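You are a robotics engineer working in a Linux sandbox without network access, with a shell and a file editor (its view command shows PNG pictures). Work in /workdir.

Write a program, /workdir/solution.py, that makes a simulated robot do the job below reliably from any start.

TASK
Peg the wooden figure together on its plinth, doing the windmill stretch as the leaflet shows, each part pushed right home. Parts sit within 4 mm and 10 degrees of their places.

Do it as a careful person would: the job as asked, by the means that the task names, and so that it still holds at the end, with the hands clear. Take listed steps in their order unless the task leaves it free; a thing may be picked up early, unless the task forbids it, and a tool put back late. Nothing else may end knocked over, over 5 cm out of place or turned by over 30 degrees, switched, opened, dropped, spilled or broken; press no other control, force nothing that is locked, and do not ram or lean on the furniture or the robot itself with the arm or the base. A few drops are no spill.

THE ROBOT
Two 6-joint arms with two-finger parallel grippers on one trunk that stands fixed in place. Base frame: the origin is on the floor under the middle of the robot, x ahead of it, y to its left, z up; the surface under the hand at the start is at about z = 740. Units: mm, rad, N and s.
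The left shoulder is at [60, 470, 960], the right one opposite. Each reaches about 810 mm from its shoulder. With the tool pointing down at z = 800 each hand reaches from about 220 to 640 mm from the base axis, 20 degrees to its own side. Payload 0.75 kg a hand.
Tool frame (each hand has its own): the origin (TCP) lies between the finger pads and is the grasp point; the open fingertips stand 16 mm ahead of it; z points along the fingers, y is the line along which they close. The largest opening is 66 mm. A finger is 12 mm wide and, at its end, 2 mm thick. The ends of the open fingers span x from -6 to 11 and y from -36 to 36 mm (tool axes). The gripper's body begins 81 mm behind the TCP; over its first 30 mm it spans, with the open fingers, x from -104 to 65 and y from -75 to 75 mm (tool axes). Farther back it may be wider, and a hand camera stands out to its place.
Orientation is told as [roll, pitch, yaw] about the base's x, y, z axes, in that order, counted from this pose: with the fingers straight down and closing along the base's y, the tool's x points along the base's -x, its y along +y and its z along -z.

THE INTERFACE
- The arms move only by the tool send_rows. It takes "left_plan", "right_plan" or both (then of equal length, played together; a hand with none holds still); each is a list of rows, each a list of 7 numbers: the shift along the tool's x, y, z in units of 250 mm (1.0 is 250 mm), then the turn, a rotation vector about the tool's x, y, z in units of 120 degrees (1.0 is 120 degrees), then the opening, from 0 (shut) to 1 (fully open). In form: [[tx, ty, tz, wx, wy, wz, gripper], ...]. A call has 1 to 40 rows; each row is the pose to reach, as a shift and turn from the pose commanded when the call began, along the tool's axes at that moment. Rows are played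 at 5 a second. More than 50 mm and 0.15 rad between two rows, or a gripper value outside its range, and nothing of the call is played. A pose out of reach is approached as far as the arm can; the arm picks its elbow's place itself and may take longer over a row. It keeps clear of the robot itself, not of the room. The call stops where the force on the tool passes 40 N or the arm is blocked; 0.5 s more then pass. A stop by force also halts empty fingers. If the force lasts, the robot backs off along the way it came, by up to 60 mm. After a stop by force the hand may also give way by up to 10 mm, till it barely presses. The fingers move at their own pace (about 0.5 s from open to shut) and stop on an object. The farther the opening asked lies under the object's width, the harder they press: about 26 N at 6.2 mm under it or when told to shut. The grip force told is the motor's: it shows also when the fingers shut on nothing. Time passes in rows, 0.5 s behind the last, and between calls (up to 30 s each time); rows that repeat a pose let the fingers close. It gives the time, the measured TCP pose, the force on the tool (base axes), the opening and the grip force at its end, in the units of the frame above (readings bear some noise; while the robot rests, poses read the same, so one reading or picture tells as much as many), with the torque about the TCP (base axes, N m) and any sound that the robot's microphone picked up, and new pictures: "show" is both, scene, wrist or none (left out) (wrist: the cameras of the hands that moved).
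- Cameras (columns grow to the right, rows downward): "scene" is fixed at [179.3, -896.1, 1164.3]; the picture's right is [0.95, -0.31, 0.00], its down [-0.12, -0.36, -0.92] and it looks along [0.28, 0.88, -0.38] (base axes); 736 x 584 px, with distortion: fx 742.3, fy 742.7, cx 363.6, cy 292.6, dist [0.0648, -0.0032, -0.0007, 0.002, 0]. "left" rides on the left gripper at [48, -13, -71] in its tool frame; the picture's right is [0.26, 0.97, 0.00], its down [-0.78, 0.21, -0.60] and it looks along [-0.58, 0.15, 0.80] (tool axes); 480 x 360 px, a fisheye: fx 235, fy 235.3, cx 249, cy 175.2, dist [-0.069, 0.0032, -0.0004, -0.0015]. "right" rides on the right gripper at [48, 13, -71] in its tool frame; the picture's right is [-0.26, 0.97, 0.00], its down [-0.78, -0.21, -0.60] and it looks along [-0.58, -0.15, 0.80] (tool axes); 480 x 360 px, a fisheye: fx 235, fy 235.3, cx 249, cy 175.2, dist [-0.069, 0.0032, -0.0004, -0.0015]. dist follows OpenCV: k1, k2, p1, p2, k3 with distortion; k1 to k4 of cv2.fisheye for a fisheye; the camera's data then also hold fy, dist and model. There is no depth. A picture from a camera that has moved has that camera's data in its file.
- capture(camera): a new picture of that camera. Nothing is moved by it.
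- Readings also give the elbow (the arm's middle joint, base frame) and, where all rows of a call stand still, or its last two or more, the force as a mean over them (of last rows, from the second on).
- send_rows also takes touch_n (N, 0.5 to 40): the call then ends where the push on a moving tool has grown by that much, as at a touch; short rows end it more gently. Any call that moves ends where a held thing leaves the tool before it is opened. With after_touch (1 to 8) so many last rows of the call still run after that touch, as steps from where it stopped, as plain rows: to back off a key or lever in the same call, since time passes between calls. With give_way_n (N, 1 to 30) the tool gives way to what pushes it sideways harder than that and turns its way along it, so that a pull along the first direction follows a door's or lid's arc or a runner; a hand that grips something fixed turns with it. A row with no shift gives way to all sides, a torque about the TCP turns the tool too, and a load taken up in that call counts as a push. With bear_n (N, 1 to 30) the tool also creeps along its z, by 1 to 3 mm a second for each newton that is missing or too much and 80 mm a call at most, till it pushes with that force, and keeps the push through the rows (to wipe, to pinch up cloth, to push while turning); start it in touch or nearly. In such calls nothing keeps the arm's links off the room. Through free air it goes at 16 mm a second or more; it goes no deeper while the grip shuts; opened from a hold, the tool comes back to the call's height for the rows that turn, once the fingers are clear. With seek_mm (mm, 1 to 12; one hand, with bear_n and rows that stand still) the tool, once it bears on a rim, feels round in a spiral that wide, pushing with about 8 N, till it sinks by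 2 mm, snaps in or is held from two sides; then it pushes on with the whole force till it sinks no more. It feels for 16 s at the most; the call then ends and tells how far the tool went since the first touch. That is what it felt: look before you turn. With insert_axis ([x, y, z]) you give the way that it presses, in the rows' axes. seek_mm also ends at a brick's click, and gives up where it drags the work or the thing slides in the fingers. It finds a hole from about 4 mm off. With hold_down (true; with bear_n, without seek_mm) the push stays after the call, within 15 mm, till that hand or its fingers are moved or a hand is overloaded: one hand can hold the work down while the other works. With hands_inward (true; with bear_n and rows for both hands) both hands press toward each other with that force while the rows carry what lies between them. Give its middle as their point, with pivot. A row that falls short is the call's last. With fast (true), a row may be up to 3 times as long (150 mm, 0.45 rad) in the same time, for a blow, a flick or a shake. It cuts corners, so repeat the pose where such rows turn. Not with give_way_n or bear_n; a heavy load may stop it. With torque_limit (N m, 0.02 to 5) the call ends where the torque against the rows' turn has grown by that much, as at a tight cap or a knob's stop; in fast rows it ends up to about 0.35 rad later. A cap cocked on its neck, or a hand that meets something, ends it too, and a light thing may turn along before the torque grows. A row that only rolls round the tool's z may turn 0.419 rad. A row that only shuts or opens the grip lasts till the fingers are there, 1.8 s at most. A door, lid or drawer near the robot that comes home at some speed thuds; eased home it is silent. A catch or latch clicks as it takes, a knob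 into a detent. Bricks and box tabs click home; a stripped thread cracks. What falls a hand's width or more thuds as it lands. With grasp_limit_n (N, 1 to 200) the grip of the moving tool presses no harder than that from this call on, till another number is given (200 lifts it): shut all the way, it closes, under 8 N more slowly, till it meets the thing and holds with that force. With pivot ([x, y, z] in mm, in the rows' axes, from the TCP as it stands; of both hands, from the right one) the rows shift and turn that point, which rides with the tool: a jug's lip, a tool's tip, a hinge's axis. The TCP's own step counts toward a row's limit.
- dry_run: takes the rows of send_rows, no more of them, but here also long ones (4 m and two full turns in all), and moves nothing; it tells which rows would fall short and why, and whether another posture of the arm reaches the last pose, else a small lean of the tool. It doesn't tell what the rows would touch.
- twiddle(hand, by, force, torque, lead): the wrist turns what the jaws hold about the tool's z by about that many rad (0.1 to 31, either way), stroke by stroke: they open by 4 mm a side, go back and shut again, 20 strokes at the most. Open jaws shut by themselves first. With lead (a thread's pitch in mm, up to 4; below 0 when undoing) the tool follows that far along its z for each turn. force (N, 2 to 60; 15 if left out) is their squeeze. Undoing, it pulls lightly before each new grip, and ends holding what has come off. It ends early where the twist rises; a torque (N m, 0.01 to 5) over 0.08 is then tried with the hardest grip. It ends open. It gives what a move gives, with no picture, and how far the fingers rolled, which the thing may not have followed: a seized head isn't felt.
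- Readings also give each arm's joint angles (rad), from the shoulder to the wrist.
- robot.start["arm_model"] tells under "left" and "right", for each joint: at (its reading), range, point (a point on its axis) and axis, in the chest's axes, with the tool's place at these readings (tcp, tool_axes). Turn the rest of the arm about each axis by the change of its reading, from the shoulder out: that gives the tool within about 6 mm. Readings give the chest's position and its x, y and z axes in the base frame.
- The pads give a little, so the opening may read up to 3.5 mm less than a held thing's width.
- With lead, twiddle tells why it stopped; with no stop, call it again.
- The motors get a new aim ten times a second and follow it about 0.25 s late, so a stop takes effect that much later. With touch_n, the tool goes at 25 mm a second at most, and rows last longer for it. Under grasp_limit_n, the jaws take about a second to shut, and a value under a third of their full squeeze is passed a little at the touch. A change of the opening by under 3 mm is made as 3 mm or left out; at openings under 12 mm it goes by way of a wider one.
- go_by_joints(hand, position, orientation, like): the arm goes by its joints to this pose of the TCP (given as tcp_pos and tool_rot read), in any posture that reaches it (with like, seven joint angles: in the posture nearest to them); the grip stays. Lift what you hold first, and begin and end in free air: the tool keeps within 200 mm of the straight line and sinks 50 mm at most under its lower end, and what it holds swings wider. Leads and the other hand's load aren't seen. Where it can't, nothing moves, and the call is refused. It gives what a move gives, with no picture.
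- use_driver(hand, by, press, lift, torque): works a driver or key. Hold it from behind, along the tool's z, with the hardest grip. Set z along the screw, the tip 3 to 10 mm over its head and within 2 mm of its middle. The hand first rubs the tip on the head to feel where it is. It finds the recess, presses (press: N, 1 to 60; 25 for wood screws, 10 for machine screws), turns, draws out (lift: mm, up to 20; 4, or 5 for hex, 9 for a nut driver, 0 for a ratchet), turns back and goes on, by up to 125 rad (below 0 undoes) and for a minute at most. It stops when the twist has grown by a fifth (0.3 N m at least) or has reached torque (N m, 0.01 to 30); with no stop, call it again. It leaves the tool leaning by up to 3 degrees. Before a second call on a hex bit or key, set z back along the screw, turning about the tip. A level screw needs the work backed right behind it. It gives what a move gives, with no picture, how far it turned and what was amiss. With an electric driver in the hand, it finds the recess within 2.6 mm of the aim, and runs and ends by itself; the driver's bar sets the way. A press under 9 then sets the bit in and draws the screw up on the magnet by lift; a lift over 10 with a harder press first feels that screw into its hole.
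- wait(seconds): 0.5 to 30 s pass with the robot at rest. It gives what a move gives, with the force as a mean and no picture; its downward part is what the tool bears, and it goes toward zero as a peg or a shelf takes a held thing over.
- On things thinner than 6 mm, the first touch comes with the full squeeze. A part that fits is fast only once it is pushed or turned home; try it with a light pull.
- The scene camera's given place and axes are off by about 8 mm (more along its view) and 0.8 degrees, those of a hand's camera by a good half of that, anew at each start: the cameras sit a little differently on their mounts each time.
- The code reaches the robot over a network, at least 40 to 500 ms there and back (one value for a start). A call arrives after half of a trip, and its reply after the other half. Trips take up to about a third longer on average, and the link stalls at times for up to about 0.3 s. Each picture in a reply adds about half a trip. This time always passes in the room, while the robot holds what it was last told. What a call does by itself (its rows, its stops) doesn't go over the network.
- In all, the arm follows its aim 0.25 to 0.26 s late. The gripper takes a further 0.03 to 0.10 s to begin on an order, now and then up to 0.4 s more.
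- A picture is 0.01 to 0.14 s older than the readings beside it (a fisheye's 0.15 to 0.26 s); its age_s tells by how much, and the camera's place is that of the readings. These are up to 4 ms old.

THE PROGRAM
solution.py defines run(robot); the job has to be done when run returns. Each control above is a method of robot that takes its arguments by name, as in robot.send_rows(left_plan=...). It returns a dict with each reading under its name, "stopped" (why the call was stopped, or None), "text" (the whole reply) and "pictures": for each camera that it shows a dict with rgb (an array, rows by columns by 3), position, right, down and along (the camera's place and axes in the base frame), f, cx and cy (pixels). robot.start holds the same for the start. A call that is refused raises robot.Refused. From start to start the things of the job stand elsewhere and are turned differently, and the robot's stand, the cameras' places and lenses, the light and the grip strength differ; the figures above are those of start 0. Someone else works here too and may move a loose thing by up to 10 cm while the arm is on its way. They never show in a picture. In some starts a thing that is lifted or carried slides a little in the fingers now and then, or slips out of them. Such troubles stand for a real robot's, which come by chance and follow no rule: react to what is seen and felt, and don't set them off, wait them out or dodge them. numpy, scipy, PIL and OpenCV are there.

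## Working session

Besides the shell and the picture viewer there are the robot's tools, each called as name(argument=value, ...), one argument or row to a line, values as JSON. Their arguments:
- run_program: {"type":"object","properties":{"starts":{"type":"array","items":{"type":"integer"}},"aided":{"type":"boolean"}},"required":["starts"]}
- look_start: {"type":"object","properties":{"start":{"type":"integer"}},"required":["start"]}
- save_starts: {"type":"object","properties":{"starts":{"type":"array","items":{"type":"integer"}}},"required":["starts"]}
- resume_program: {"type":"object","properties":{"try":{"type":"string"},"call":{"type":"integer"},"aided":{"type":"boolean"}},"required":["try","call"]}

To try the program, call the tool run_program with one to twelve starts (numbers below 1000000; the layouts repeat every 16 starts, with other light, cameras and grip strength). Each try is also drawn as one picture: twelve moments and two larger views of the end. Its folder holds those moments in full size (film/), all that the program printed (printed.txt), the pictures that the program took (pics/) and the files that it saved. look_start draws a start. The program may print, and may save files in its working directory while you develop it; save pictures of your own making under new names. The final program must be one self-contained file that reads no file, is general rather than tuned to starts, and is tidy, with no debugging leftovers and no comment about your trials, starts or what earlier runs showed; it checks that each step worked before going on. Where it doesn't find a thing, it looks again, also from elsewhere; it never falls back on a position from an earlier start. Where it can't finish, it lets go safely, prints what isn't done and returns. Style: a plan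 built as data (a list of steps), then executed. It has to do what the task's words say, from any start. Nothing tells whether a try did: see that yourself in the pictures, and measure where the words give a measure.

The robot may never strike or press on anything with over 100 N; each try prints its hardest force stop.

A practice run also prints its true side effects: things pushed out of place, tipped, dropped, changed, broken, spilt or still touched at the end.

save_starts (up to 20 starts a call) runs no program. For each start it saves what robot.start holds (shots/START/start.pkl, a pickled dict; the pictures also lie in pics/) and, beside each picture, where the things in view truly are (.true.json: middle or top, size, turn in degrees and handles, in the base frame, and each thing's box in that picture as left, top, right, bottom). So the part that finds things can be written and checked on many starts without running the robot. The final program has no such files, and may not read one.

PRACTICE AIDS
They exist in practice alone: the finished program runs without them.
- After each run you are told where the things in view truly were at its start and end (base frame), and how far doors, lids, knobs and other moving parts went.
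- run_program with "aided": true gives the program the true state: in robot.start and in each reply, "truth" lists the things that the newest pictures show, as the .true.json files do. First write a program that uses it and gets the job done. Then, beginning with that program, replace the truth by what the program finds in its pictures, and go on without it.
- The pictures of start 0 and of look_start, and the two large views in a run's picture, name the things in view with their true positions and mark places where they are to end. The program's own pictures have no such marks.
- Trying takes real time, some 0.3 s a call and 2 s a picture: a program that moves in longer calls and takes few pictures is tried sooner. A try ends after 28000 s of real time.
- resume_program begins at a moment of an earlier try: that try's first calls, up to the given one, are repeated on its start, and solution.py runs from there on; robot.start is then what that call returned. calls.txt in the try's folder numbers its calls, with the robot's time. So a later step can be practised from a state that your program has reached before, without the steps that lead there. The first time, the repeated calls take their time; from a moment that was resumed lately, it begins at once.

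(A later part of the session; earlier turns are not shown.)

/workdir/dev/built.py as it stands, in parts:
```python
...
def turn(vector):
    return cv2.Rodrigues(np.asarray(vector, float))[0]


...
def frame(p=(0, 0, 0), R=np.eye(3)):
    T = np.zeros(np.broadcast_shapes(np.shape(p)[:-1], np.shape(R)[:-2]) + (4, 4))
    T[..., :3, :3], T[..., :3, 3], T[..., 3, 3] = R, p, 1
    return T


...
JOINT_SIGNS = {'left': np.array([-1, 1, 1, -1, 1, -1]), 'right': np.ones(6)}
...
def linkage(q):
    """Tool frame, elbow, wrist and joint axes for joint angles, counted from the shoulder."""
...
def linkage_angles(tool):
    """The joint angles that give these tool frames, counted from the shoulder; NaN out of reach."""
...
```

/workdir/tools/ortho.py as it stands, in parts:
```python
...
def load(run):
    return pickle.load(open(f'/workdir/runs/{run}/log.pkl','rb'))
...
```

View /workdir/view/m.png

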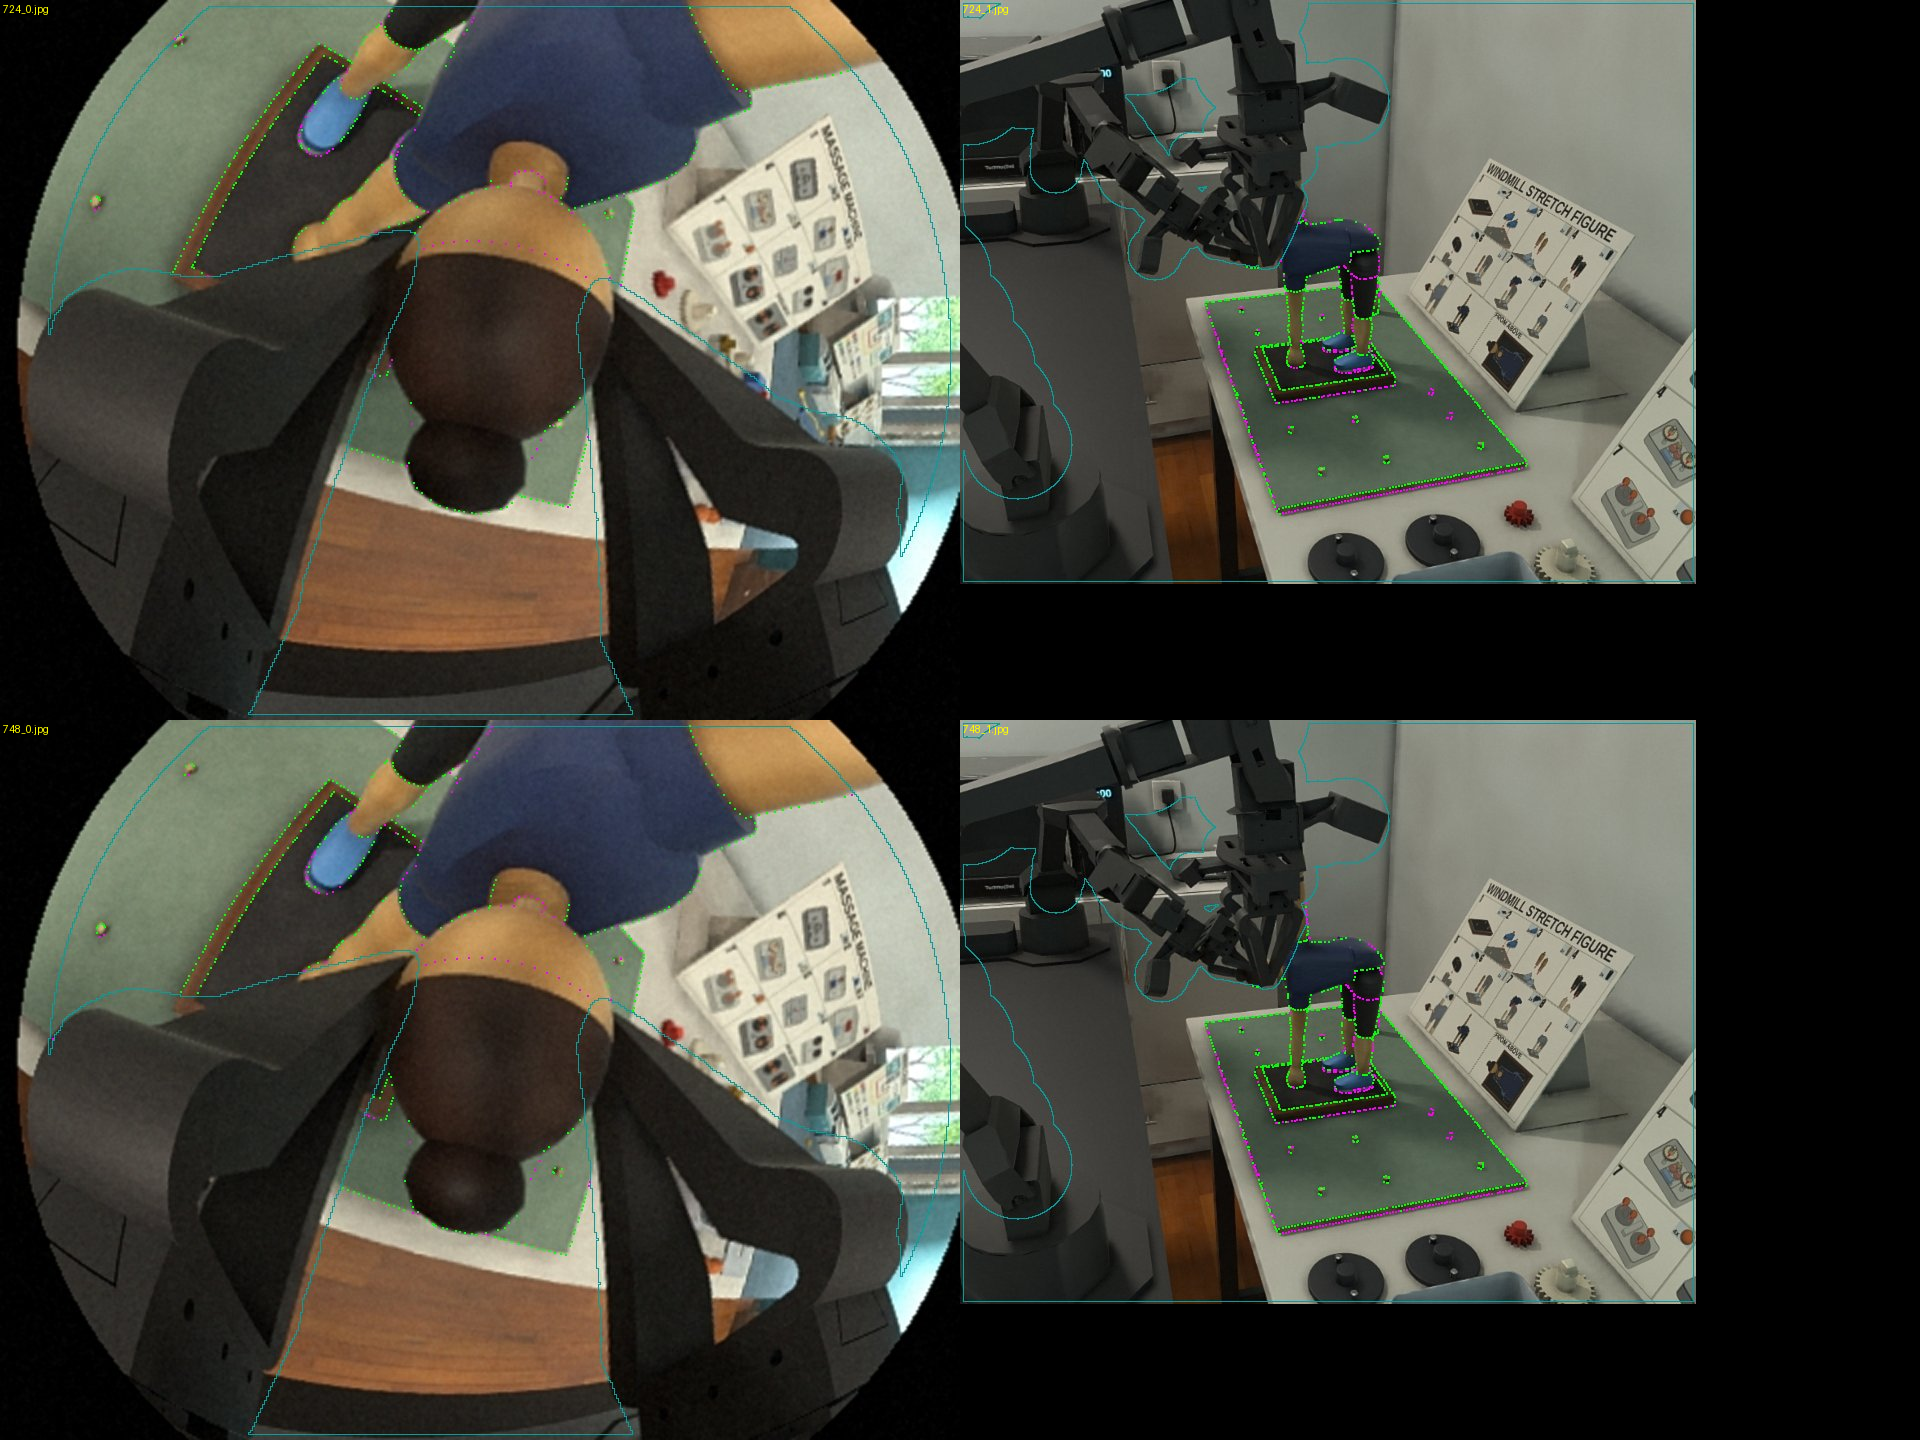

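```bash
cd /workdir; for d in runs/044_*; do echo $d; grep "look.* head mid.*grip" $d/notes.txt | sed -E 's/ +look/ /; s/head mid\[[^]]*\]//; s/rel\[[^]]*\]//; s/BAD.*//; s/true \[[^]]*\]//' | awk 'NR<=4 || (NR%4==0 && NR<40)' | cut -c1-120; done
```

```text
runs/044_start128
[33]  57/64  grip[-0.6 -0.8  0.4  0.5 -0.3 -0.2]  yaw147 tilt0 foot749 
[38]  58/66  grip[-0.9 -0.4  0.6  0.3 -0.8  0. ]  yaw148 tilt0 foot775 
[41]  51/63 17/17   grip[-0.9 -0.1  0.7  0.3 -0.9  0.7]  yaw174 tilt1 foot792 
[44]  54/64 15/15   grip[-0.9 -0.3  0.6  0.5 -0.9  0.9]  yaw175 tilt3 foot760 
[567]  55/71 12/17   grip[ 0.1  0.2  0.5  0.  -0.3  0.3]  yaw-50 tilt83 foot942 
[578]  54/70 11/20   grip[ 0.2  0.2  0.4  0.  -0.1  0.3]  yaw-65 tilt80 foot937 
[590]  60/75 6/15   grip[0.3 0.1 0.3 0.1 0.7 0.1]  yaw-59 tilt81 foot935 
runs/044_start129
[572]  50/69  grip[-0.4  0.1 -0.9 -0.5 -0.1 -0.5]  yaw14 tilt1 foot749 
[577]  50/74  grip[-0.9  0.1 -0.6 -0.6 -0.8 -0.6]  yaw14 tilt1 foot779 
[582]  60/74 7/9   grip[-0.6  0.3 -0.5 -1.  -0.4 -0.8]  yaw246 tilt81 foot942 
[585]  57/74 9/12   grip[-0.5  0.3 -0.6 -1.1 -0.3 -0.9]  yaw246 tilt80 foot938 
[597]  57/74 9/10   grip[-0.5  0.3 -0.5 -1.3 -0.2 -1.2]  yaw242 tilt79 foot936 
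[609]  58/73 8/11   grip[-0.5  0.3 -0.5 -1.3 -0.3 -1.2]  yaw244 tilt80 foot936 
[621]  49/64 8/11   grip[-0.4  0.3 -0.7 -1.3  0.5 -1.5]  yaw239 tilt81 foot934 
runs/044_start131
[593]  34/57  grip[-1.   0.1  0.2 -0.1  0.2  0.8]  yaw25 tilt0 foot750 
[598]  40/57  grip[-1.5  0.1  0.5 -0.  -0.3  0.7]  yaw25 tilt1 foot778 
[601]  49/60 18/28   grip[-1.5  0.1 -0.4  0.2 -1.   0.8]  yaw10 tilt81 foot936 
[604]  55/62 9/20   grip[-1.3  0.3 -0.6  0.2 -0.8  1. ]  yaw10 tilt81 foot931 
[615]  55/61 15/26   grip[-1.2  0.3 -0.7  0.2 -0.7  1.3]  yaw13 tilt80 foot930 
[627]  49/56 4/13   grip[-1.   0.3 -0.9 -0.1 -0.2  0.6]  yaw11 tilt80 foot928 
runs/044_start133
[581]  60/68  grip[-0.   0.2 -0.9  0.  -0.3  0.6]  yaw105 tilt0 foot749 
[586]  60/67  grip[-0.1  0.3 -0.9  0.  -0.6  1.1]  yaw106 tilt1 foot779 
[590]  63/68 9/10   grip[-0.4  0.4 -0.8  0.2 -0.8  1.4]  yaw215 tilt81 foot941 
[593]  61/68 9/11   grip[-0.4  0.3 -0.9  0.3 -0.7  1.6]  yaw215 tilt80 foot936 
[604]  63/73 6/9   grip[-0.3  0.3 -0.9  0.7 -0.6  2.2]  yaw218 tilt80 foot935 
[616]  61/70 2/7   grip[-0.1  0.4 -1.1  1.   0.8  2.7]  yaw220 tilt80 foot933 
runs/044_start134
[741]  50/65  grip[ 0.   0.5  0.7 -0.1  0.5  0.2]  yaw-51 tilt0 foot749 
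[746]  51/67  grip[-0.1  0.3  0.9  0.   0.5  0.1]  yaw-51 tilt1 foot776 
[749]  60/67 6/12   grip[ 0.1  0.3 -0.2  0.1 -0.1  0. ]  yaw-16 tilt81 foot936 
[752]  56/68 6/13   grip[ 0.1  0.3 -0.3 -0.  -0.  -0.2]  yaw-16 tilt81 foot932 
[764]  55/65 5/14   grip[ 0.3  0.3 -0.4 -0.3  0.3 -0.7]  yaw-17 tilt80 foot930 
[776]  59/66 7/13   grip[ 0.3  0.4 -0.5 -0.5  0.3 -0.9]  yaw-17 tilt80 foot930 
[788]  45/61 5/8   grip[ 0.4  0.2 -0.7 -0.4  1.9 -1.1]  yaw-12 tilt84 foot929 
runs/044_start135
[676]  37/60  grip[ 0.4  0.5 -2.1 -0.3  0.   0. ]  yaw120 tilt0 foot749 
[681]  42/63  grip[ 0.2  0.3 -2.2 -0.2 -0.4 -0.2]  yaw119 tilt0 foot783 
[685]  54/60 0/0   grip[ 0.2  0.2 -1.6 -0.3  0.1 -0.5]  yaw2 tilt82 foot934 
[688]  51/59 0/0   grip[ 0.2  0.1 -1.6 -0.3  0.1 -0.8]  yaw2 tilt81 foot939 
[699]  58/65 0/0   grip[ 0.3  0.1 -1.7 -0.9  0.4 -1.8]  yaw3 tilt80 foot936 
[711]  50/64 0/0   grip[ 0.4  0.1 -1.8 -1.2  0.5 -2.3]  yaw4 tilt80 foot934 
runs/044_start137
[717]  53/65  grip[-0.5  0.1 -1.2  0.1 -0.1 -0.1]  yaw176 tilt0 foot749 
[722]  49/62  grip[-0.7 -0.2 -1.1  0.2 -0.4 -0.2]  yaw177 tilt1 foot777 
[726]  52/62 4/6   grip[-0.7  0.1 -1.2 -0.2 -0.4 -0.2]  yaw9 tilt82 foot933 
[729]  55/62 6/9   grip[-0.7  0.2 -1.2 -0.3 -0.4 -0.1]  yaw11 tilt80 foot934 
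[740]  53/62 6/11   grip[-0.7  0.2 -1.2 -0.3 -0.5  0. ]  yaw12 tilt80 foot931 
[752]  31/56 5/13   grip[-0.5  0.3 -1.3  0.1  1.   0.1]  yaw7 tilt84 foot929 
[764]  33/48 5/6   grip[-0.2  0.5 -1.5 -0.3  3.7  0.7]  yaw11 tilt82 foot928 
runs/044_start139
[550]  37/72  grip[ 0.4 -0.1 -0.5  0.7  0.2  0.1]  yaw185 tilt0 foot749 
[555]  52/68  grip[-0.2  0.  -1.   0.7 -1.   0.2]  yaw185 tilt0 foot781 
[559]  53/67 17/18   grip[-0.2  0.3  0.2  0.3 -0.2  0.7]  yaw184 tilt82 foot932 
[562]  52/68 11/18   grip[-0.1  0.4  0.   0.3 -0.1  0.9]  yaw186 tilt80 foot937 
[573]  49/67 9/20   grip[ 0.   0.4 -0.1  0.9 -0.   1.9]  yaw188 tilt79 foot931 
[585]  49/59 10/22   grip[ 0.4  0.3 -0.3  1.1  2.3  2.5]  yaw188 tilt80 foot929 
runs/044_start140
[680]  49/62  grip[ 0.3 -0.2 -1.1 -0.3  0.4  0.3]  yaw76 tilt3 foot748 
[685]  57/64  grip[ 0.   0.7 -0.9 -1.4  0.2  0.8]  yaw76 tilt2 foot776 
[688]  49/66 4/9   grip[-0.   0.7 -1.  -1.7  0.1  1.1]  yaw3 tilt82 foot946 
[691]  56/66 5/6   grip[-0.   0.7 -1.  -1.8  0.1  1.1]  yaw4 tilt80 foot932 
[703]  56/65 3/6   grip[-0.   0.7 -1.  -1.7  0.2  1.3]  yaw4 tilt80 foot929 
[715]  53/65 2/4   grip[-0.   0.8 -1.  -1.7  0.2  1.5]  yaw3 tilt80 foot931 
[727]  38/65 3/4   grip[ 0.2  1.  -1.2 -2.5  0.5  1.9]  yaw3 tilt85 foot932 
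[739]  38/64 3/3   grip[ 0.3  1.3 -1.4 -2.9  0.1  2.6]  yaw7 tilt86 foot932 
[751]  39/63 3/3   grip[ 0.3  1.4 -1.6 -3.   0.   2.9]  yaw6 tilt88 foot931 
[763]  39/64 3/3   grip[ 0.4  1.4 -1.8 -2.8 -0.1  3. ]  yaw6 tilt85 foot932 
[775]  40/65 1/5   grip[ 0.4  1.5 -2.1 -2.8 -0.2  3.3]  yaw5 tilt89 foot931 
[786]  44/54 3/4   grip[ 1.2  1.5 -2.6 -2.   4.   3.4]  yaw7 tilt80 foot932 
runs/044_start142
[630]  34/63  grip[ 0.6 -0.  -1.3  1.2  0.5 -1.4]  yaw39 tilt0 foot749 
[635]  34/61  grip[ 0.8 -0.5 -1.7  1.8  0.5 -1.7]  yaw39 tilt1 foot778 
[638]  48/64 0/0   grip[ 0.4 -0.6 -2.6  1.1 -0.8 -1.3]  yaw-1 tilt80 foot946 
[641]  52/65 0/0   grip[ 0.5 -0.5 -2.6  1.1 -0.8 -1.3]  yaw0 tilt80 foot941 
[653]  48/65 0/0   grip[ 0.4 -0.6 -2.5  0.8 -0.8 -1.6]  yaw-1 tilt80 foot943 
[665]  47/62 0/0   grip[ 0.4 -0.6 -2.5  0.6 -0.8 -1.9]  yaw-2 tilt79 foot942 
[677]  39/62 0/0   grip[ 0.5 -0.7 -2.7  0.4  0.1 -2.2]  yaw-2 tilt80 foot937 
```

```bash
cd /workdir; cat dev/kit.py; cat tools/rowsq.py
```

```text
from cam import *

# ---------------------------------------------------------------- the kit and the hands, as shapes

# A part's frame lies in the mouth of its hole (between the two of the hip block), with z up the hole.
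PEG_LENGTH, NECK_LENGTH = 11, 19
NECK = frame([-26.8, 0, 56.3], rot_y(np.radians(-80)))
BOARD_THICKNESS = 9
BOARD_MIDDLE, BOARD_HALF = np.array([25, 0]), np.array([170, 300])
STUBS = [(15, 260), (15, -250), (5, -150), (-75, 150), (-75, -250), (-85, 245), (-90, -150),
         (140, 265), (150, -255), (50, 175), (140, -112), (140, -178)]
ALONG_X = frame(R=np.array([[0, 0, 1], [1, 0, 0], [0, 1, 0.0]]))


def peg(z, at=(0, 0)):
    return lathe([(z, 3.9), (z + 10.1, 3.9), (z + 10.9, 3.1)], WOOD, frame([*at, 0]), 16)


def limb(levels, radii, colours):
    return lathe(list(zip(levels, radii)), colours)


def board_lofts():
    slab = Loft([-BOARD_THICKNESS, -0.8, 0], [oblong(*BOARD_HALF, BOARD_MIDDLE)] * 3, [BROWN, GREEN])
    post = lathe([(0, 8.7), (60.5, 8.7)], WOOD, frame([150, 175, 0]), 16)
    stubs = [(*at, 0) for at in STUBS] + [(150, 175, 60.5)]
    return [slab, post] + [lathe([(0, 3.3), (6.4, 3.3)], WOOD, frame(at), 12) for at in stubs]


def plinth_lofts():
    squares = [block(3.9, 3.9, 18, 29, WOOD, (55, y)) for y in (33, -33)]
    return [block(95, 75, 0, 15.3, BROWN), block(85, 65, 15.3, 18.1, BLACK), peg(18, (-45, 0))] + squares


def shoe_lofts():
    sole, ankle = oval(31.1, 15, 2.7, (-14, 0)), oval(12.2, 11.5, 2.7, (0.5, 0))
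    return [Loft([0, 4.2, 12.6, 24], [sole, sole, sole, ankle], [WHITE, BLUE, BLUE]), peg(24)]


def hip_lofts():
    halves = [(21.9, 53.9), (22.1, 54.9), (22.6, 55.5), (22.9, 54.6), (21.4, 50.7), (20.1, 44.3)]
    return [Loft([0, 4, 12, 22, 30, 34.3], [oval(a, b, 3.2, count=48) for a, b in halves], BLACK), peg(34)]


def trunk_lofts():
    def body(sections, power):
        outlines = [oval(half, (top - low) / 2, power, (0, (top + low) / 2), 48) for _, half, low, top in sections]
        return Loft([section[0] for section in sections], outlines, NAVY, ALONG_X)

    chest = body([(-22.8, 11.8, 44.2, 71.6), (-15.8, 23.3, 20.5, 93.5), (-13.8, 24.9, 18.8, 94), (10, 26.7, 18.6, 97.7),
                  (30.2, 28.7, 24.6, 95.6), (51.1, 32.2, 30.9, 93.5), (73.5, 41, 40.1, 94.5)], 3.2)
    seat = body([(73.5, 40.8, 60.4, 92.5), (85, 41.1, 60.8, 90.7), (99, 41.3, 60.8, 87.9), (110.4, 38.2, 60.8, 84.4),
                 (117.5, 36, 60.8, 80.9), (124.7, 26, 60.8, 69)], 4.6)
    return [chest, seat, limb([0, 20, 87, 106.3], [15.4, 17.4, 18.3, 16], NAVY), peg(106),
            lathe([(-8, 9), (-0.6, 9)], WOOD, NECK, 16), lathe([(-0.6, 3.9), (18.2, 3.9), (19, 3.1)], WOOD, NECK, 16)]


def finger_lofts(side):
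    sections = [(-70, -18.8, 17.3, 9.5, 24.8), (-52, -23.3, 22.8, 6.8, 27.6), (-48, -25.3, 26.5, 6.5, 27.3),
                (-43, -25.1, 26.3, 6.6, 26.1), (-38, -22.6, 24.8, 5.9, 24.7), (-33, -20.6, 20.9, 5.3, 23),
                (-25, -17.2, 16.6, 4.3, 21.2), (-10, -12.2, 13.5, 2.9, 14.8), (3, -7.2, 11, 1.5, 8.7),
                (16, -1.6, 8.8, -0.4, 2.1)]
    outlines = [oblong((x1 - x0) / 2, (y1 - y0) / 2, ((x0 + x1) / 2, side * (y0 + y1) / 2))
                for _, x0, x1, y0, y1 in sections]
    return [Loft([section[0] for section in sections], outlines, BLACK)]


SHAPES = {
    'board': Shape(board_lofts(), 4, 3, 0.12),
    'plinth': Shape(plinth_lofts(), 2, 1.5),
    'shoe': Shape(shoe_lofts()),
    'shin': Shape([limb([0, 12, 28, 44, 56, 66.2], [10.3, 10.4, 13, 15.6, 14.5, 13.4], WOOD), peg(66)]),
    'thigh': Shape([limb([0, 12, 26, 42, 58, 70.2], [13.9, 15.2, 17, 19.1, 20.3, 20.2], BLACK), peg(70)]),
    'hip block': Shape(hip_lofts()),
    'pegged arm': Shape([limb([0, 4, 12, 20, 28, 34, 46, 58, 68, 78, 88, 100, 114, 126, 134.3],
                              [13.1, 14.2, 14, 12.2, 8.7, 8, 9.3, 11, 11.1, 9.7, 10.2, 11.7, 12.8, 12.4, 12.3],
                              WOOD), peg(134)]),
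    'trunk': Shape(trunk_lofts(), 2, 1.5),
    'wristband arm': Shape([limb([0, 10, 24, 38, 50, 62, 76, 86.6, 92.6, 95, 101, 107, 114, 121, 126, 128],
                                 [11.9, 12.4, 12.6, 11.1, 9.6, 11, 10, 8.8, 8, 7.6, 9.5, 11.8, 11.3, 9.7, 6.5, 3.6],
                                 [WOOD] * 7 + [BLACK] + [WOOD] * 7)]),
    'head': Shape([limb([0, 4, 10, 16, 24, 28, 34, 40, 45, 52, 57, 60, 62],
                        [7.7, 13.7, 18.1, 20.5, 21.3, 20.8, 19.5, 16.7, 12.1, 10.2, 9.9, 7.8, 4.1],
                        [WOOD] * 4 + [HAIR] * 8)]),
    'finger +': Shape(finger_lofts(1)),
    'finger -': Shape(finger_lofts(-1)),
}
ROUND = {'shin', 'thigh', 'pegged arm', 'wristband arm', 'head'}
MASSES = {'trunk': 0.27}
HOLES = {kind: np.array({'hip block': [(0, 33, 0), (0, -33, 0)], 'trunk': [(0, 0, 0), (100, 0, 60)]}.get(kind, [(0, 0, 0)]))
         for kind in SHAPES}


def mouth_of(kind):
    """Where such a part meets its pegs, in its own frame."""
    return HOLES[kind].mean(0)
"""rowsq.py RUN CALL [n]: joint aims of a call (assuming commanded = measured at its start)."""
import sys; sys.path[:0]=['/workdir/dev']
from harness import *
np.set_printoptions(precision=3)
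L=pickle.load(open(f'/workdir/runs/{sys.argv[1]}/log.pkl','rb')); n=int(sys.argv[2]); N=int(sys.argv[3]) if len(sys.argv)>3 else 8
name,k,r=L[n]; hand=[h for h in ('left','right') if h+'_plan' in k][0]
prev=[x[2] for x in L[:n] if hand+'_joint angles' in x[2]][-1]
Q=lambda r:np.delete(r[hand+'_joint angles'],2)*JOINT_SIGNS[hand]
q0=Q(prev); T0=linkage(q0)[0]; print('from',q0,'ov',overload(q0,'trunk').round(2),np.array(prev[hand+'_tcp_pos']),prev[hand+'_wrist_force'])
for row in k[hand+'_plan'][:N]:
    T=T0@frame(np.array(row[:3])*250,turn(np.array(row[3:6])*np.radians(120))); q=linkage_angles(T); print('    ',q-q0,'ov',overload(q,'trunk').round(2),(T[:3,3]-T0[:3,3]).round())
print('end ',Q(r)-q0,np.array(r[hand+'_tcp_pos'])-prev[hand+'_tcp_pos'],r[hand+'_wrist_force'],r['stopped'] and r['stopped'][:20],len(k[hand+'_plan']))
```

```bash
cd /workdir; cat > tools/plays.py <<'E'
"""plays.py RUNS: play of each joint from reversals in short moves."""
import sys,glob; sys.path[:0]=['/workdir/dev']
from harness import *
np.set_printoptions(precision=1)
def moves(run):
    L=pickle.load(open(run+'/log.pkl','rb')); last={}; Q=lambda r,h:np.delete(r[h+'_joint angles'],2)*JOINT_SIGNS[h]
    out={'left':[],'right':[]}
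    for n,(name,k,r) in enumerate(L):
        if name=='send_rows':
            h=[h for h in ('left','right') if h+'_plan' in k][0]; q0=last[h]; T0=linkage(q0)[0]
            A=np.array([linkage_angles(T0@frame(np.array(row[:3])*250,turn(np.array(row[3:6])*np.radians(120))))-q0 for row in k[h+'_plan']])
            out[h].append((n,q0,A,Q(r,h)-q0,r['stopped'],r[h+'_gripper_width']))
        for h in ('left','right'):
            if h+'_joint angles' in r: last[h]=Q(r,h)
    return out
if __name__=='__main__':
  for run in sorted(sum([glob.glob('/workdir/runs/%s*'%a) for a in sys.argv[1:]],[])):
    for h,M in moves(run).items():
        S=[[] for _ in range(6)]; sign=np.zeros(6)
        for n,q0,A,dq,st,w in M:
            short=np.abs(A[-1]).max()<.08 and not st
            for j in range(6):
                if short and abs(dq[j])>.002 and sign[j]*dq[j]<0 and A[-1,j]*dq[j]>0: S[j].append((A[-1,j]-dq[j])*np.sign(dq[j])/2*1000)
                d=np.diff(np.r_[0,A[:,j]]); d=d[np.abs(d)>3e-4]
                if len(d): sign[j]=np.sign(d[-1]) if abs(dq[j])>.002 else 0
        print(run[-12:],h[0],' | '.join('%3d %4.1f±%3.1f'%(len(s),np.median(s),1.48*np.median(np.abs(s-np.median(s)))) if len(s)>2 else ' '*12 for s in S))
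E
python3 tools/plays.py 044
```

```text
044_start128 l   7  2.4±0.3 |              |  21  7.5±3.0 |  17  0.7±3.2 |  22  3.0±2.2 |  22  1.4±3.4
044_start128 r  35  1.3±0.7 |              |  44  7.6±3.3 |  66  1.9±2.5 |  37  3.5±3.2 |  49  2.0±2.3
044_start129 l  12  2.0±0.7 |              |  12  4.8±2.0 |   8  0.7±3.8 |  13  1.6±3.8 |   7  2.7±4.7
044_start129 r  30  2.3±1.0 |              |  73  6.9±2.5 |  61  1.6±2.7 |  55  4.4±2.7 |  54  1.7±3.3
044_start131 l  11  2.1±1.1 |              |  19  6.9±1.7 |  18  0.9±2.6 |  16  4.5±2.3 |  17  1.0±4.0
044_start131 r  33  1.8±0.8 |              |  50  8.1±2.9 |  46  0.7±3.2 |  49  3.6±3.1 |  47  1.3±3.4
044_start133 l  24  1.6±0.7 |              |  47  7.5±2.5 |  41  1.0±2.4 |  37  2.6±2.0 |  41  1.5±2.5
044_start133 r  21  1.7±0.8 |   7 -0.9±0.0 |  40  7.3±2.6 |  32  0.4±2.7 |  37  2.4±2.6 |  34  1.4±2.4
044_start134 l  12  2.0±0.6 |   4 10.9±18.0 |  33  5.2±2.5 |  28  1.5±1.7 |  21  3.1±2.5 |  28  1.3±2.1
044_start134 r  54  1.5±0.9 |              | 104  5.9±3.2 |  94  0.8±2.3 |  67  2.2±3.1 |  81  1.5±3.5
044_start135 l  10  1.7±0.3 |   3 20.9±0.3 |  20  7.5±2.1 |  24  1.4±3.0 |  19  3.3±2.1 |  31  2.0±3.4
044_start135 r  38  2.0±0.7 |   5  7.9±11.0 |  55  7.3±2.0 |  58  1.1±2.5 |  51  3.8±2.6 |  53  1.4±2.7
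044_start137 l  15  1.7±0.6 |              |  26  5.2±2.1 |  18  1.0±2.6 |  17  3.2±1.4 |  15  1.7±1.3
044_start137 r  39  1.7±0.5 |   6 17.3±2.1 | 103  6.3±3.1 |  90  2.0±2.0 |  87  1.7±2.9 | 114  1.9±2.3
044_start139 l   9  1.8±0.4 |              |  15  6.3±4.5 |  14  2.0±1.0 |  12  3.6±3.4 |  17  2.4±1.8
044_start139 r  44  1.5±0.8 |   3 13.8±4.4 |  68  5.9±2.2 |  86  2.0±1.7 |  62  2.2±2.7 |  73  1.6±2.1
044_start140 l  23  1.7±0.6 |   8 -1.0±0.0 |  88  6.0±2.5 |  75  2.2±2.0 |  59  2.4±2.9 |  76  1.7±2.8
044_start140 r  20  2.4±0.7 |              |  66  6.0±2.2 |  52  2.0±2.4 |  46  2.6±2.4 |  51  0.9±2.9
044_start142 l  11  2.4±1.2 |              |  27  6.7±3.2 |  19  2.1±0.8 |  18  2.4±2.4 |  24  1.9±2.8
044_start142 r  43  1.8±0.9 |              |  77  4.9±2.7 |  69  1.8±2.1 |  61  2.9±3.0 |  75  2.7±2.1
```

```bash
cd /workdir; cat > tools/plays2.py <<'E'
import sys,glob; sys.path[:0]=['/workdir/dev','/workdir/tools']
from plays import *
R=[[] for _ in range(6)]
for run in sorted(sum([glob.glob('/workdir/runs/%s*'%a) for a in sys.argv[1:]],[])):
    if not os.path.exists(run+'/log.pkl'): continue
    for h,M in moves(run).items():
        sign=np.zeros(6); moved=np.zeros(6)
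        for n,q0,A,dq,st,w in M:
            short=np.abs(A[-1]).max()<.08 and not st and abs(A[-1,1])<.003
            for j in range(6):
                d=np.diff(np.r_[0,A[:,j]]); d=d[np.abs(d)>5e-4]
                if short and sign[j] and len(d): s=np.sign(A[-1,j]); R[j].append((s!=sign[j],abs(A[-1,j]),dq[j]*s,moved[j],s))
                if len(d): sign[j]=np.sign(d[-1]); moved[j]=abs(dq[j])
for j in (0,2,3,4,5):
    X=np.array(R[j])*[1,1000,1000,1000,1]
    for rev in (0,1):
        print('joint',j,'rev' if rev else 'same',end=': ')
        for a,b in ((0,4),(4,8),(8,12),(12,17),(17,22),(22,30),(30,80)):
            m=(X[:,0]==rev)&(X[:,1]>=a)&(X[:,1]<b); e=X[m,1]-X[m,2]
            print('%2d-%2d n%3d %4.1f±%3.1f'%(a,b,m.sum(),np.median(e),1.48*np.median(abs(e-np.median(e)))) if m.sum()>8 else ' '*19,end='|')
        print()
E
python3 tools/plays2.py 044 037
```

```text
joint 0 same:  0- 4 n1026 -0.2±1.6| 4- 8 n279  0.3±1.8| 8-12 n115  0.5±1.7|12-17 n 77  0.4±1.5|17-22 n 24 -0.1±1.3|22-30 n  9  1.5±3.5|30-80 n 13  1.3±1.6|
joint 0 rev:                    | 4- 8 n976  4.4±1.5| 8-12 n111  4.5±2.0|12-17 n 42  5.3±1.6|17-22 n 14  4.6±1.1|                   |                   |
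joint 2 same:  0- 4 n383 -1.7±3.5| 4- 8 n387  0.6±4.3| 8-12 n396  1.8±4.0|12-17 n464  0.9±4.4|17-22 n280  1.3±4.0|22-30 n266  0.6±5.9|30-80 n 64  0.6±4.8|
joint 2 rev:  0- 4 n116  4.0±4.4|                   |                   |12-17 n 37 12.0±6.0|17-22 n545 13.1±4.8|22-30 n490 11.5±6.0|30-80 n221 15.8±6.8|
joint 3 same:  0- 4 n697 -1.2±4.4| 4- 8 n391 -1.5±5.9| 8-12 n314  0.0±5.8|12-17 n251 -0.1±7.8|17-22 n149 -1.5±7.6|22-30 n106 -1.8±7.0|30-80 n 39 -2.5±8.8|
joint 3 rev:  0- 4 n112  0.0±3.0| 4- 8 n 14  3.8±2.9| 8-12 n624  5.1±4.5|12-17 n538  4.1±4.2|17-22 n112  3.8±5.2|22-30 n 53  3.9±6.8|30-80 n 23  3.2±9.4|
joint 4 same:  0- 4 n379 -2.9±4.0| 4- 8 n251 -1.5±4.5| 8-12 n235  0.1±4.9|12-17 n335  1.1±5.5|17-22 n335  1.0±4.7|22-30 n448  0.7±5.5|30-80 n483  0.5±4.9|
joint 4 rev:  0- 4 n100  2.5±3.7| 4- 8 n126  5.6±4.0| 8-12 n340  5.1±4.6|12-17 n249  4.0±5.2|17-22 n104  5.8±6.0|22-30 n 76  7.1±6.4|30-80 n162  9.9±6.4|
joint 5 same:  0- 4 n505 -0.9±4.5| 4- 8 n423  0.1±5.8| 8-12 n300  0.7±5.7|12-17 n306  0.5±7.4|17-22 n253  0.5±7.7|22-30 n171 -1.4±6.9|30-80 n 69 -1.5±7.9|
joint 5 rev:                    |                   | 8-12 n209  5.7±4.8|12-17 n627  4.1±4.9|17-22 n282  3.9±5.9|22-30 n130  5.2±5.7|30-80 n 85  6.0±6.9|
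```

```bash
cd /workdir; cat dev/belief.py; sed -n 1,233p dev/cam.py | grep -n "class Trace" ; awk '/^class Trace/,0' dev/cam.py; sed -n 1,30p tools/findtest.py
```

```text
from kit import *

# ---------------------------------------------------------------- what is known, and how well


def doubt(mm, rad):
    return np.r_[np.broadcast_to(mm, 3), np.broadcast_to(rad, 3)].astype(float)


class Belief:
    """One joint Gaussian over the errors of the arms, the cameras and the things."""

    def __init__(self):
        self.covariance, self.members, self.before = np.zeros((0, 0)), [], None

    def enrol(self, member, deviations):
        start = len(self.covariance)
        self.covariance = np.pad(self.covariance, (0, len(deviations)))
        self.members.append(member)
        slots = slice(start, len(self.covariance))
        self.fade(slots, 0, deviations)
        return slots

    def fade(self, slots, share, deviations):
        """Keeps a share of what is known of these errors, and adds new ones."""
        self.covariance[slots] *= share
        self.covariance[:, slots] *= share
        self.covariance[slots, slots] += np.diag(np.square(deviations) + 1e-10)

    def link(self, view, thing):
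        """How the errors nudge a thing against the camera of a view."""
        return thing.jacobian() - lever(thing.pose[:3, 3] - view.pose[:3, 3]) @ view.camera.jacobian()

    def correct(self, step, views=()):
        for member in self.members:
            member.correct(step[member.slots])
        for view in views:
            view.pose = view.camera.pose

    def absorb(self, views, things, blockers, reach=24, guess=0):
        """Fits everything to the edges that the views show of the things, from a guess at the errors; gives the last traces."""
        prior, moved = np.linalg.inv(self.covariance), np.zeros(len(self.covariance)) + guess
        self.before = self.covariance, moved
        self.correct(moved, views)
        pairs = [(view, thing, self.link(view, thing)) for view in views for thing in things if view.covers(thing)]
        traces, information = [], prior
        for round_number in range(8):
            traces = [Trace(view, thing, blockers, link @ self.covariance @ link.T, reach) for view, thing, link in pairs]
            for sharpness in (0.8, 0.5, 0.35, 0.25):
                information, gradient = prior.copy(), prior @ moved
                for trace, (_, _, link) in zip(traces, pairs):
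                    weight, pull = trace.evidence(sharpness)
                    information += link.T @ weight @ link
                    gradient += link.T @ pull
                step = -np.linalg.solve(information, gradient)
                moved += step
                self.correct(step, views)
            widest = max([trace.reach for trace in traces], default=0)
            if widest <= 3 and round_number:
                break
            reach = max(3, int(widest * 0.62))
        covariance = np.linalg.inv(information)
        self.covariance = (covariance + covariance.T) / 2
        return traces

    def retract(self):
        """Takes back what was absorbed last."""
        self.covariance, moved = self.before
        self.correct(-moved)


class Thing:
    """A frame, with or without a shape, at an uncertain place on its carrier (the room if None)."""

    def __init__(self, belief, kind, place, deviations=None, carrier=None):
        self.belief, self.kind, self.shape = belief, kind, SHAPES.get(kind)
        self.place, self.carrier = place, carrier
        self.slots = None if deviations is None else belief.enrol(self, deviations)

    @property
    def pose(self):
        return self.place if self.carrier is None else self.carrier.pose @ self.place

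    def put(self, carrier, pose, deviations):
        """Forgets what was known: the thing is about at this pose, and rides on this carrier from now on."""
        self.carrier, self.place = carrier, inverse(carrier.pose) @ pose
        self.belief.fade(self.slots, 0, deviations)

    def loosen(self, deviations):
        self.belief.fade(self.slots, 1, deviations)

    def correct(self, step):
        self.place = nudged(self.place, step)

    def jacobian(self):
        outer, J = np.eye(4), np.zeros((6, len(self.belief.covariance)))
        if self.carrier is not None:
            outer = self.carrier.pose
            J = lever(outer[:3, :3] @ self.place[:3, 3]) @ self.carrier.jacobian()
        if self.slots is not None:
            J[:, self.slots] = np.kron(np.eye(2), outer[:3, :3])
        return J

    def hides(self, points, eye):
        back = inverse(self.pose)
        return self.shape.hides(carry(back, points), carry(back, eye))

    def distance(self, points):
        return self.shape.distance(carry(inverse(self.pose), points))

    @property
    def middle(self):
        return carry(self.pose, self.shape.centre)
188:class Trace:
class Trace:
    """Where a picture shows the edges of a thing, searched as far from their place as the covariance allows."""

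    FLAWS = np.diag(np.square([0.15, 0.15, 0.15, 0.002, 0.002, 0.002]))

    def __init__(self, view, thing, blockers, covariance, reach):
        self.view, self.thing = view, thing
        eye, pose = view.pose[:3, 3], thing.pose
        index, across, behind, beyond = thing.shape.outline(carry(inverse(pose), eye))
        points, across = carry(pose, thing.shape.points[index]), across @ pose[:3, :3].T
        pixels = view.project(points)
        keep = unhidden(view, points, blockers)
        past = points[keep] + unit(points[keep] + 1.5 * across[keep] - eye) * 2 * thing.shape.radius + 1.5 * across[keep]
        keep = keep[(behind[keep] != thing.shape.lofts[0].colours[0]) | (beyond[keep] >= 0) | ~thing.hides(past, eye)]
        keep = keep[np.unique(np.floor(pixels[keep] / 3) @ (1, 4096) + 0.1 * behind[keep], return_index=True)[1]]
        points, across, pixels = points[keep], across[keep], pixels[keep]
        along = view.project(points + 0.1 * np.cross(across, unit(eye - points))) - pixels
        normals = unit(along[:, ::-1] * (1, -1))
        self.normals = normals * np.sign(((view.project(points + 0.1 * across) - pixels) * normals).sum(1))[:, None]
        slope = view.slope(points, self.normals)
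        self.leeway = np.hypot(1.2, 0.4 * np.linalg.norm(slope, axis=1))
        self.slopes = np.c_[slope, np.cross(points - pose[:3, 3], slope)]
        self.points, self.found, self.worth, self.reach = thing.shape.points[index[keep]], pixels, np.zeros(0), 0
        if len(keep):
            scatter = np.sqrt(np.abs(((self.slopes @ covariance) * self.slopes).sum(1)))
            self.reach = int(np.clip(2.5 * np.percentile(scatter, 80), 3, reach))
            offset, self.worth = view.find_edges(pixels, self.normals, behind[keep], beyond[keep], self.reach)
            self.found = pixels + self.normals * offset[:, None]

    def misses(self):
        return ((self.view.project(carry(self.thing.pose, self.points)) - self.found) * self.normals).sum(1)

    def matches(self):
        """How many of the edge points were found where they should be."""
        return int(((np.abs(self.misses()) < self.leeway) & (self.worth > 0.2)).sum())

    def evidence(self, sharpness):
        """Weight matrix and gradient of the misses against a nudge of the thing, allowing for blur and model flaws."""
        miss = self.misses()
        weight = self.worth / (1 + (miss / np.maximum(0.7 * self.leeway, sharpness * self.reach)) ** 2) ** 2 / (1 + self.reach ** 2 / 4)
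        weighted = self.slopes * weight[:, None]
        swell, softness = weighted.sum(0), weight.sum() + 0.4 ** -2
        information = weighted.T @ self.slopes - np.outer(swell, swell) / softness
        gradient = weighted.T @ miss - swell * (weight @ miss) / softness
        damping = np.linalg.inv(np.eye(6) + information @ self.FLAWS)
        return damping @ information, damping @ gradient
import sys; sys.path[:0]=['/workdir/dev','/workdir/tools']
from harness import *
from summ import truth
import glob,ortho
import harness
def load_views(run,sel=None):
    V=harness.load_views(f'/workdir/runs/{run}/views.pkl'); out=[]; b=Belief()
    for d in (V if sel is None else sel(V)):
        p=dict(d['picture']); p['rgb']=cv2.imdecode(np.frombuffer(p['rgb'],np.uint8),1)
        v=View(p,Thing(b,'camera',d['pose']),d['green']); v.clear=np.unpackbits(d['clear'])[:v.clear.size].reshape(v.clear.shape); v.d=d; out.append(v)
    return out
ORDER=['trunk','hip block','pegged arm','wristband arm','thigh','thigh','shin','shin','head','shoe','shoe']
if __name__=='__main__':
  for run in sys.argv[1:]:
    s=int(run.split('start')[1]); T=truth(s%16)
    views=load_views(run,lambda V:[d for d in V if len(d['things'])==2][3:])
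    class W: pass
    w=W(); w.rng=np.random.default_rng(0); b=Belief(); w.board,w.plinth=w.things=[Thing(b,k,P) for k,P in views[-1].d['things'][:2]]
    o=[np.array(t['centre'])-[140,265,72] for t in T if t['name']=='pegged arm'][0]; t0=time.time(); out=[]
    for kind in ORDER:
        sure,pose,dev=find_part(w,views,kind,w.things); part=Thing(b,kind,pose); w.things.append(part)
        P=frame(o)@inverse(w.board.pose)@pose; mid=carry(P,part.shape.centre if kind!='trunk' else [38,0,58.5])
        t=min([t for t in T if KIND.get(t['name'])==kind],key=lambda t:np.linalg.norm(t['centre']-mid))
        yaw=(np.degrees(np.arctan2(P[1,0],P[0,0]))-t['yaw']-90+90)%180-90 if kind=='hip block' else (np.degrees(np.arctan2(P[1,0],P[0,0]))-t['yaw']-90+180)%360-180
        out.append('%s %.2f d%.0f%s%s'%(kind[:5],sure,np.linalg.norm(mid-t['centre']),'' if kind in ROUND else ' y%.0f'%yaw,'' if dev is STANDING and not t['tilt'] else ' T%.0f/%d'%(np.degrees(np.arccos(P[2,2])),t['tilt'])))
    print(run,'%.0fs'%(time.time()-t0),' | '.join(out))
    print('    extra:',' '.join('%s %.2f'%(k[:5],find_part(w,views,k,w.things)[0]) for k in ('thigh','shin','head','shoe','hip block')),flush=True)
```

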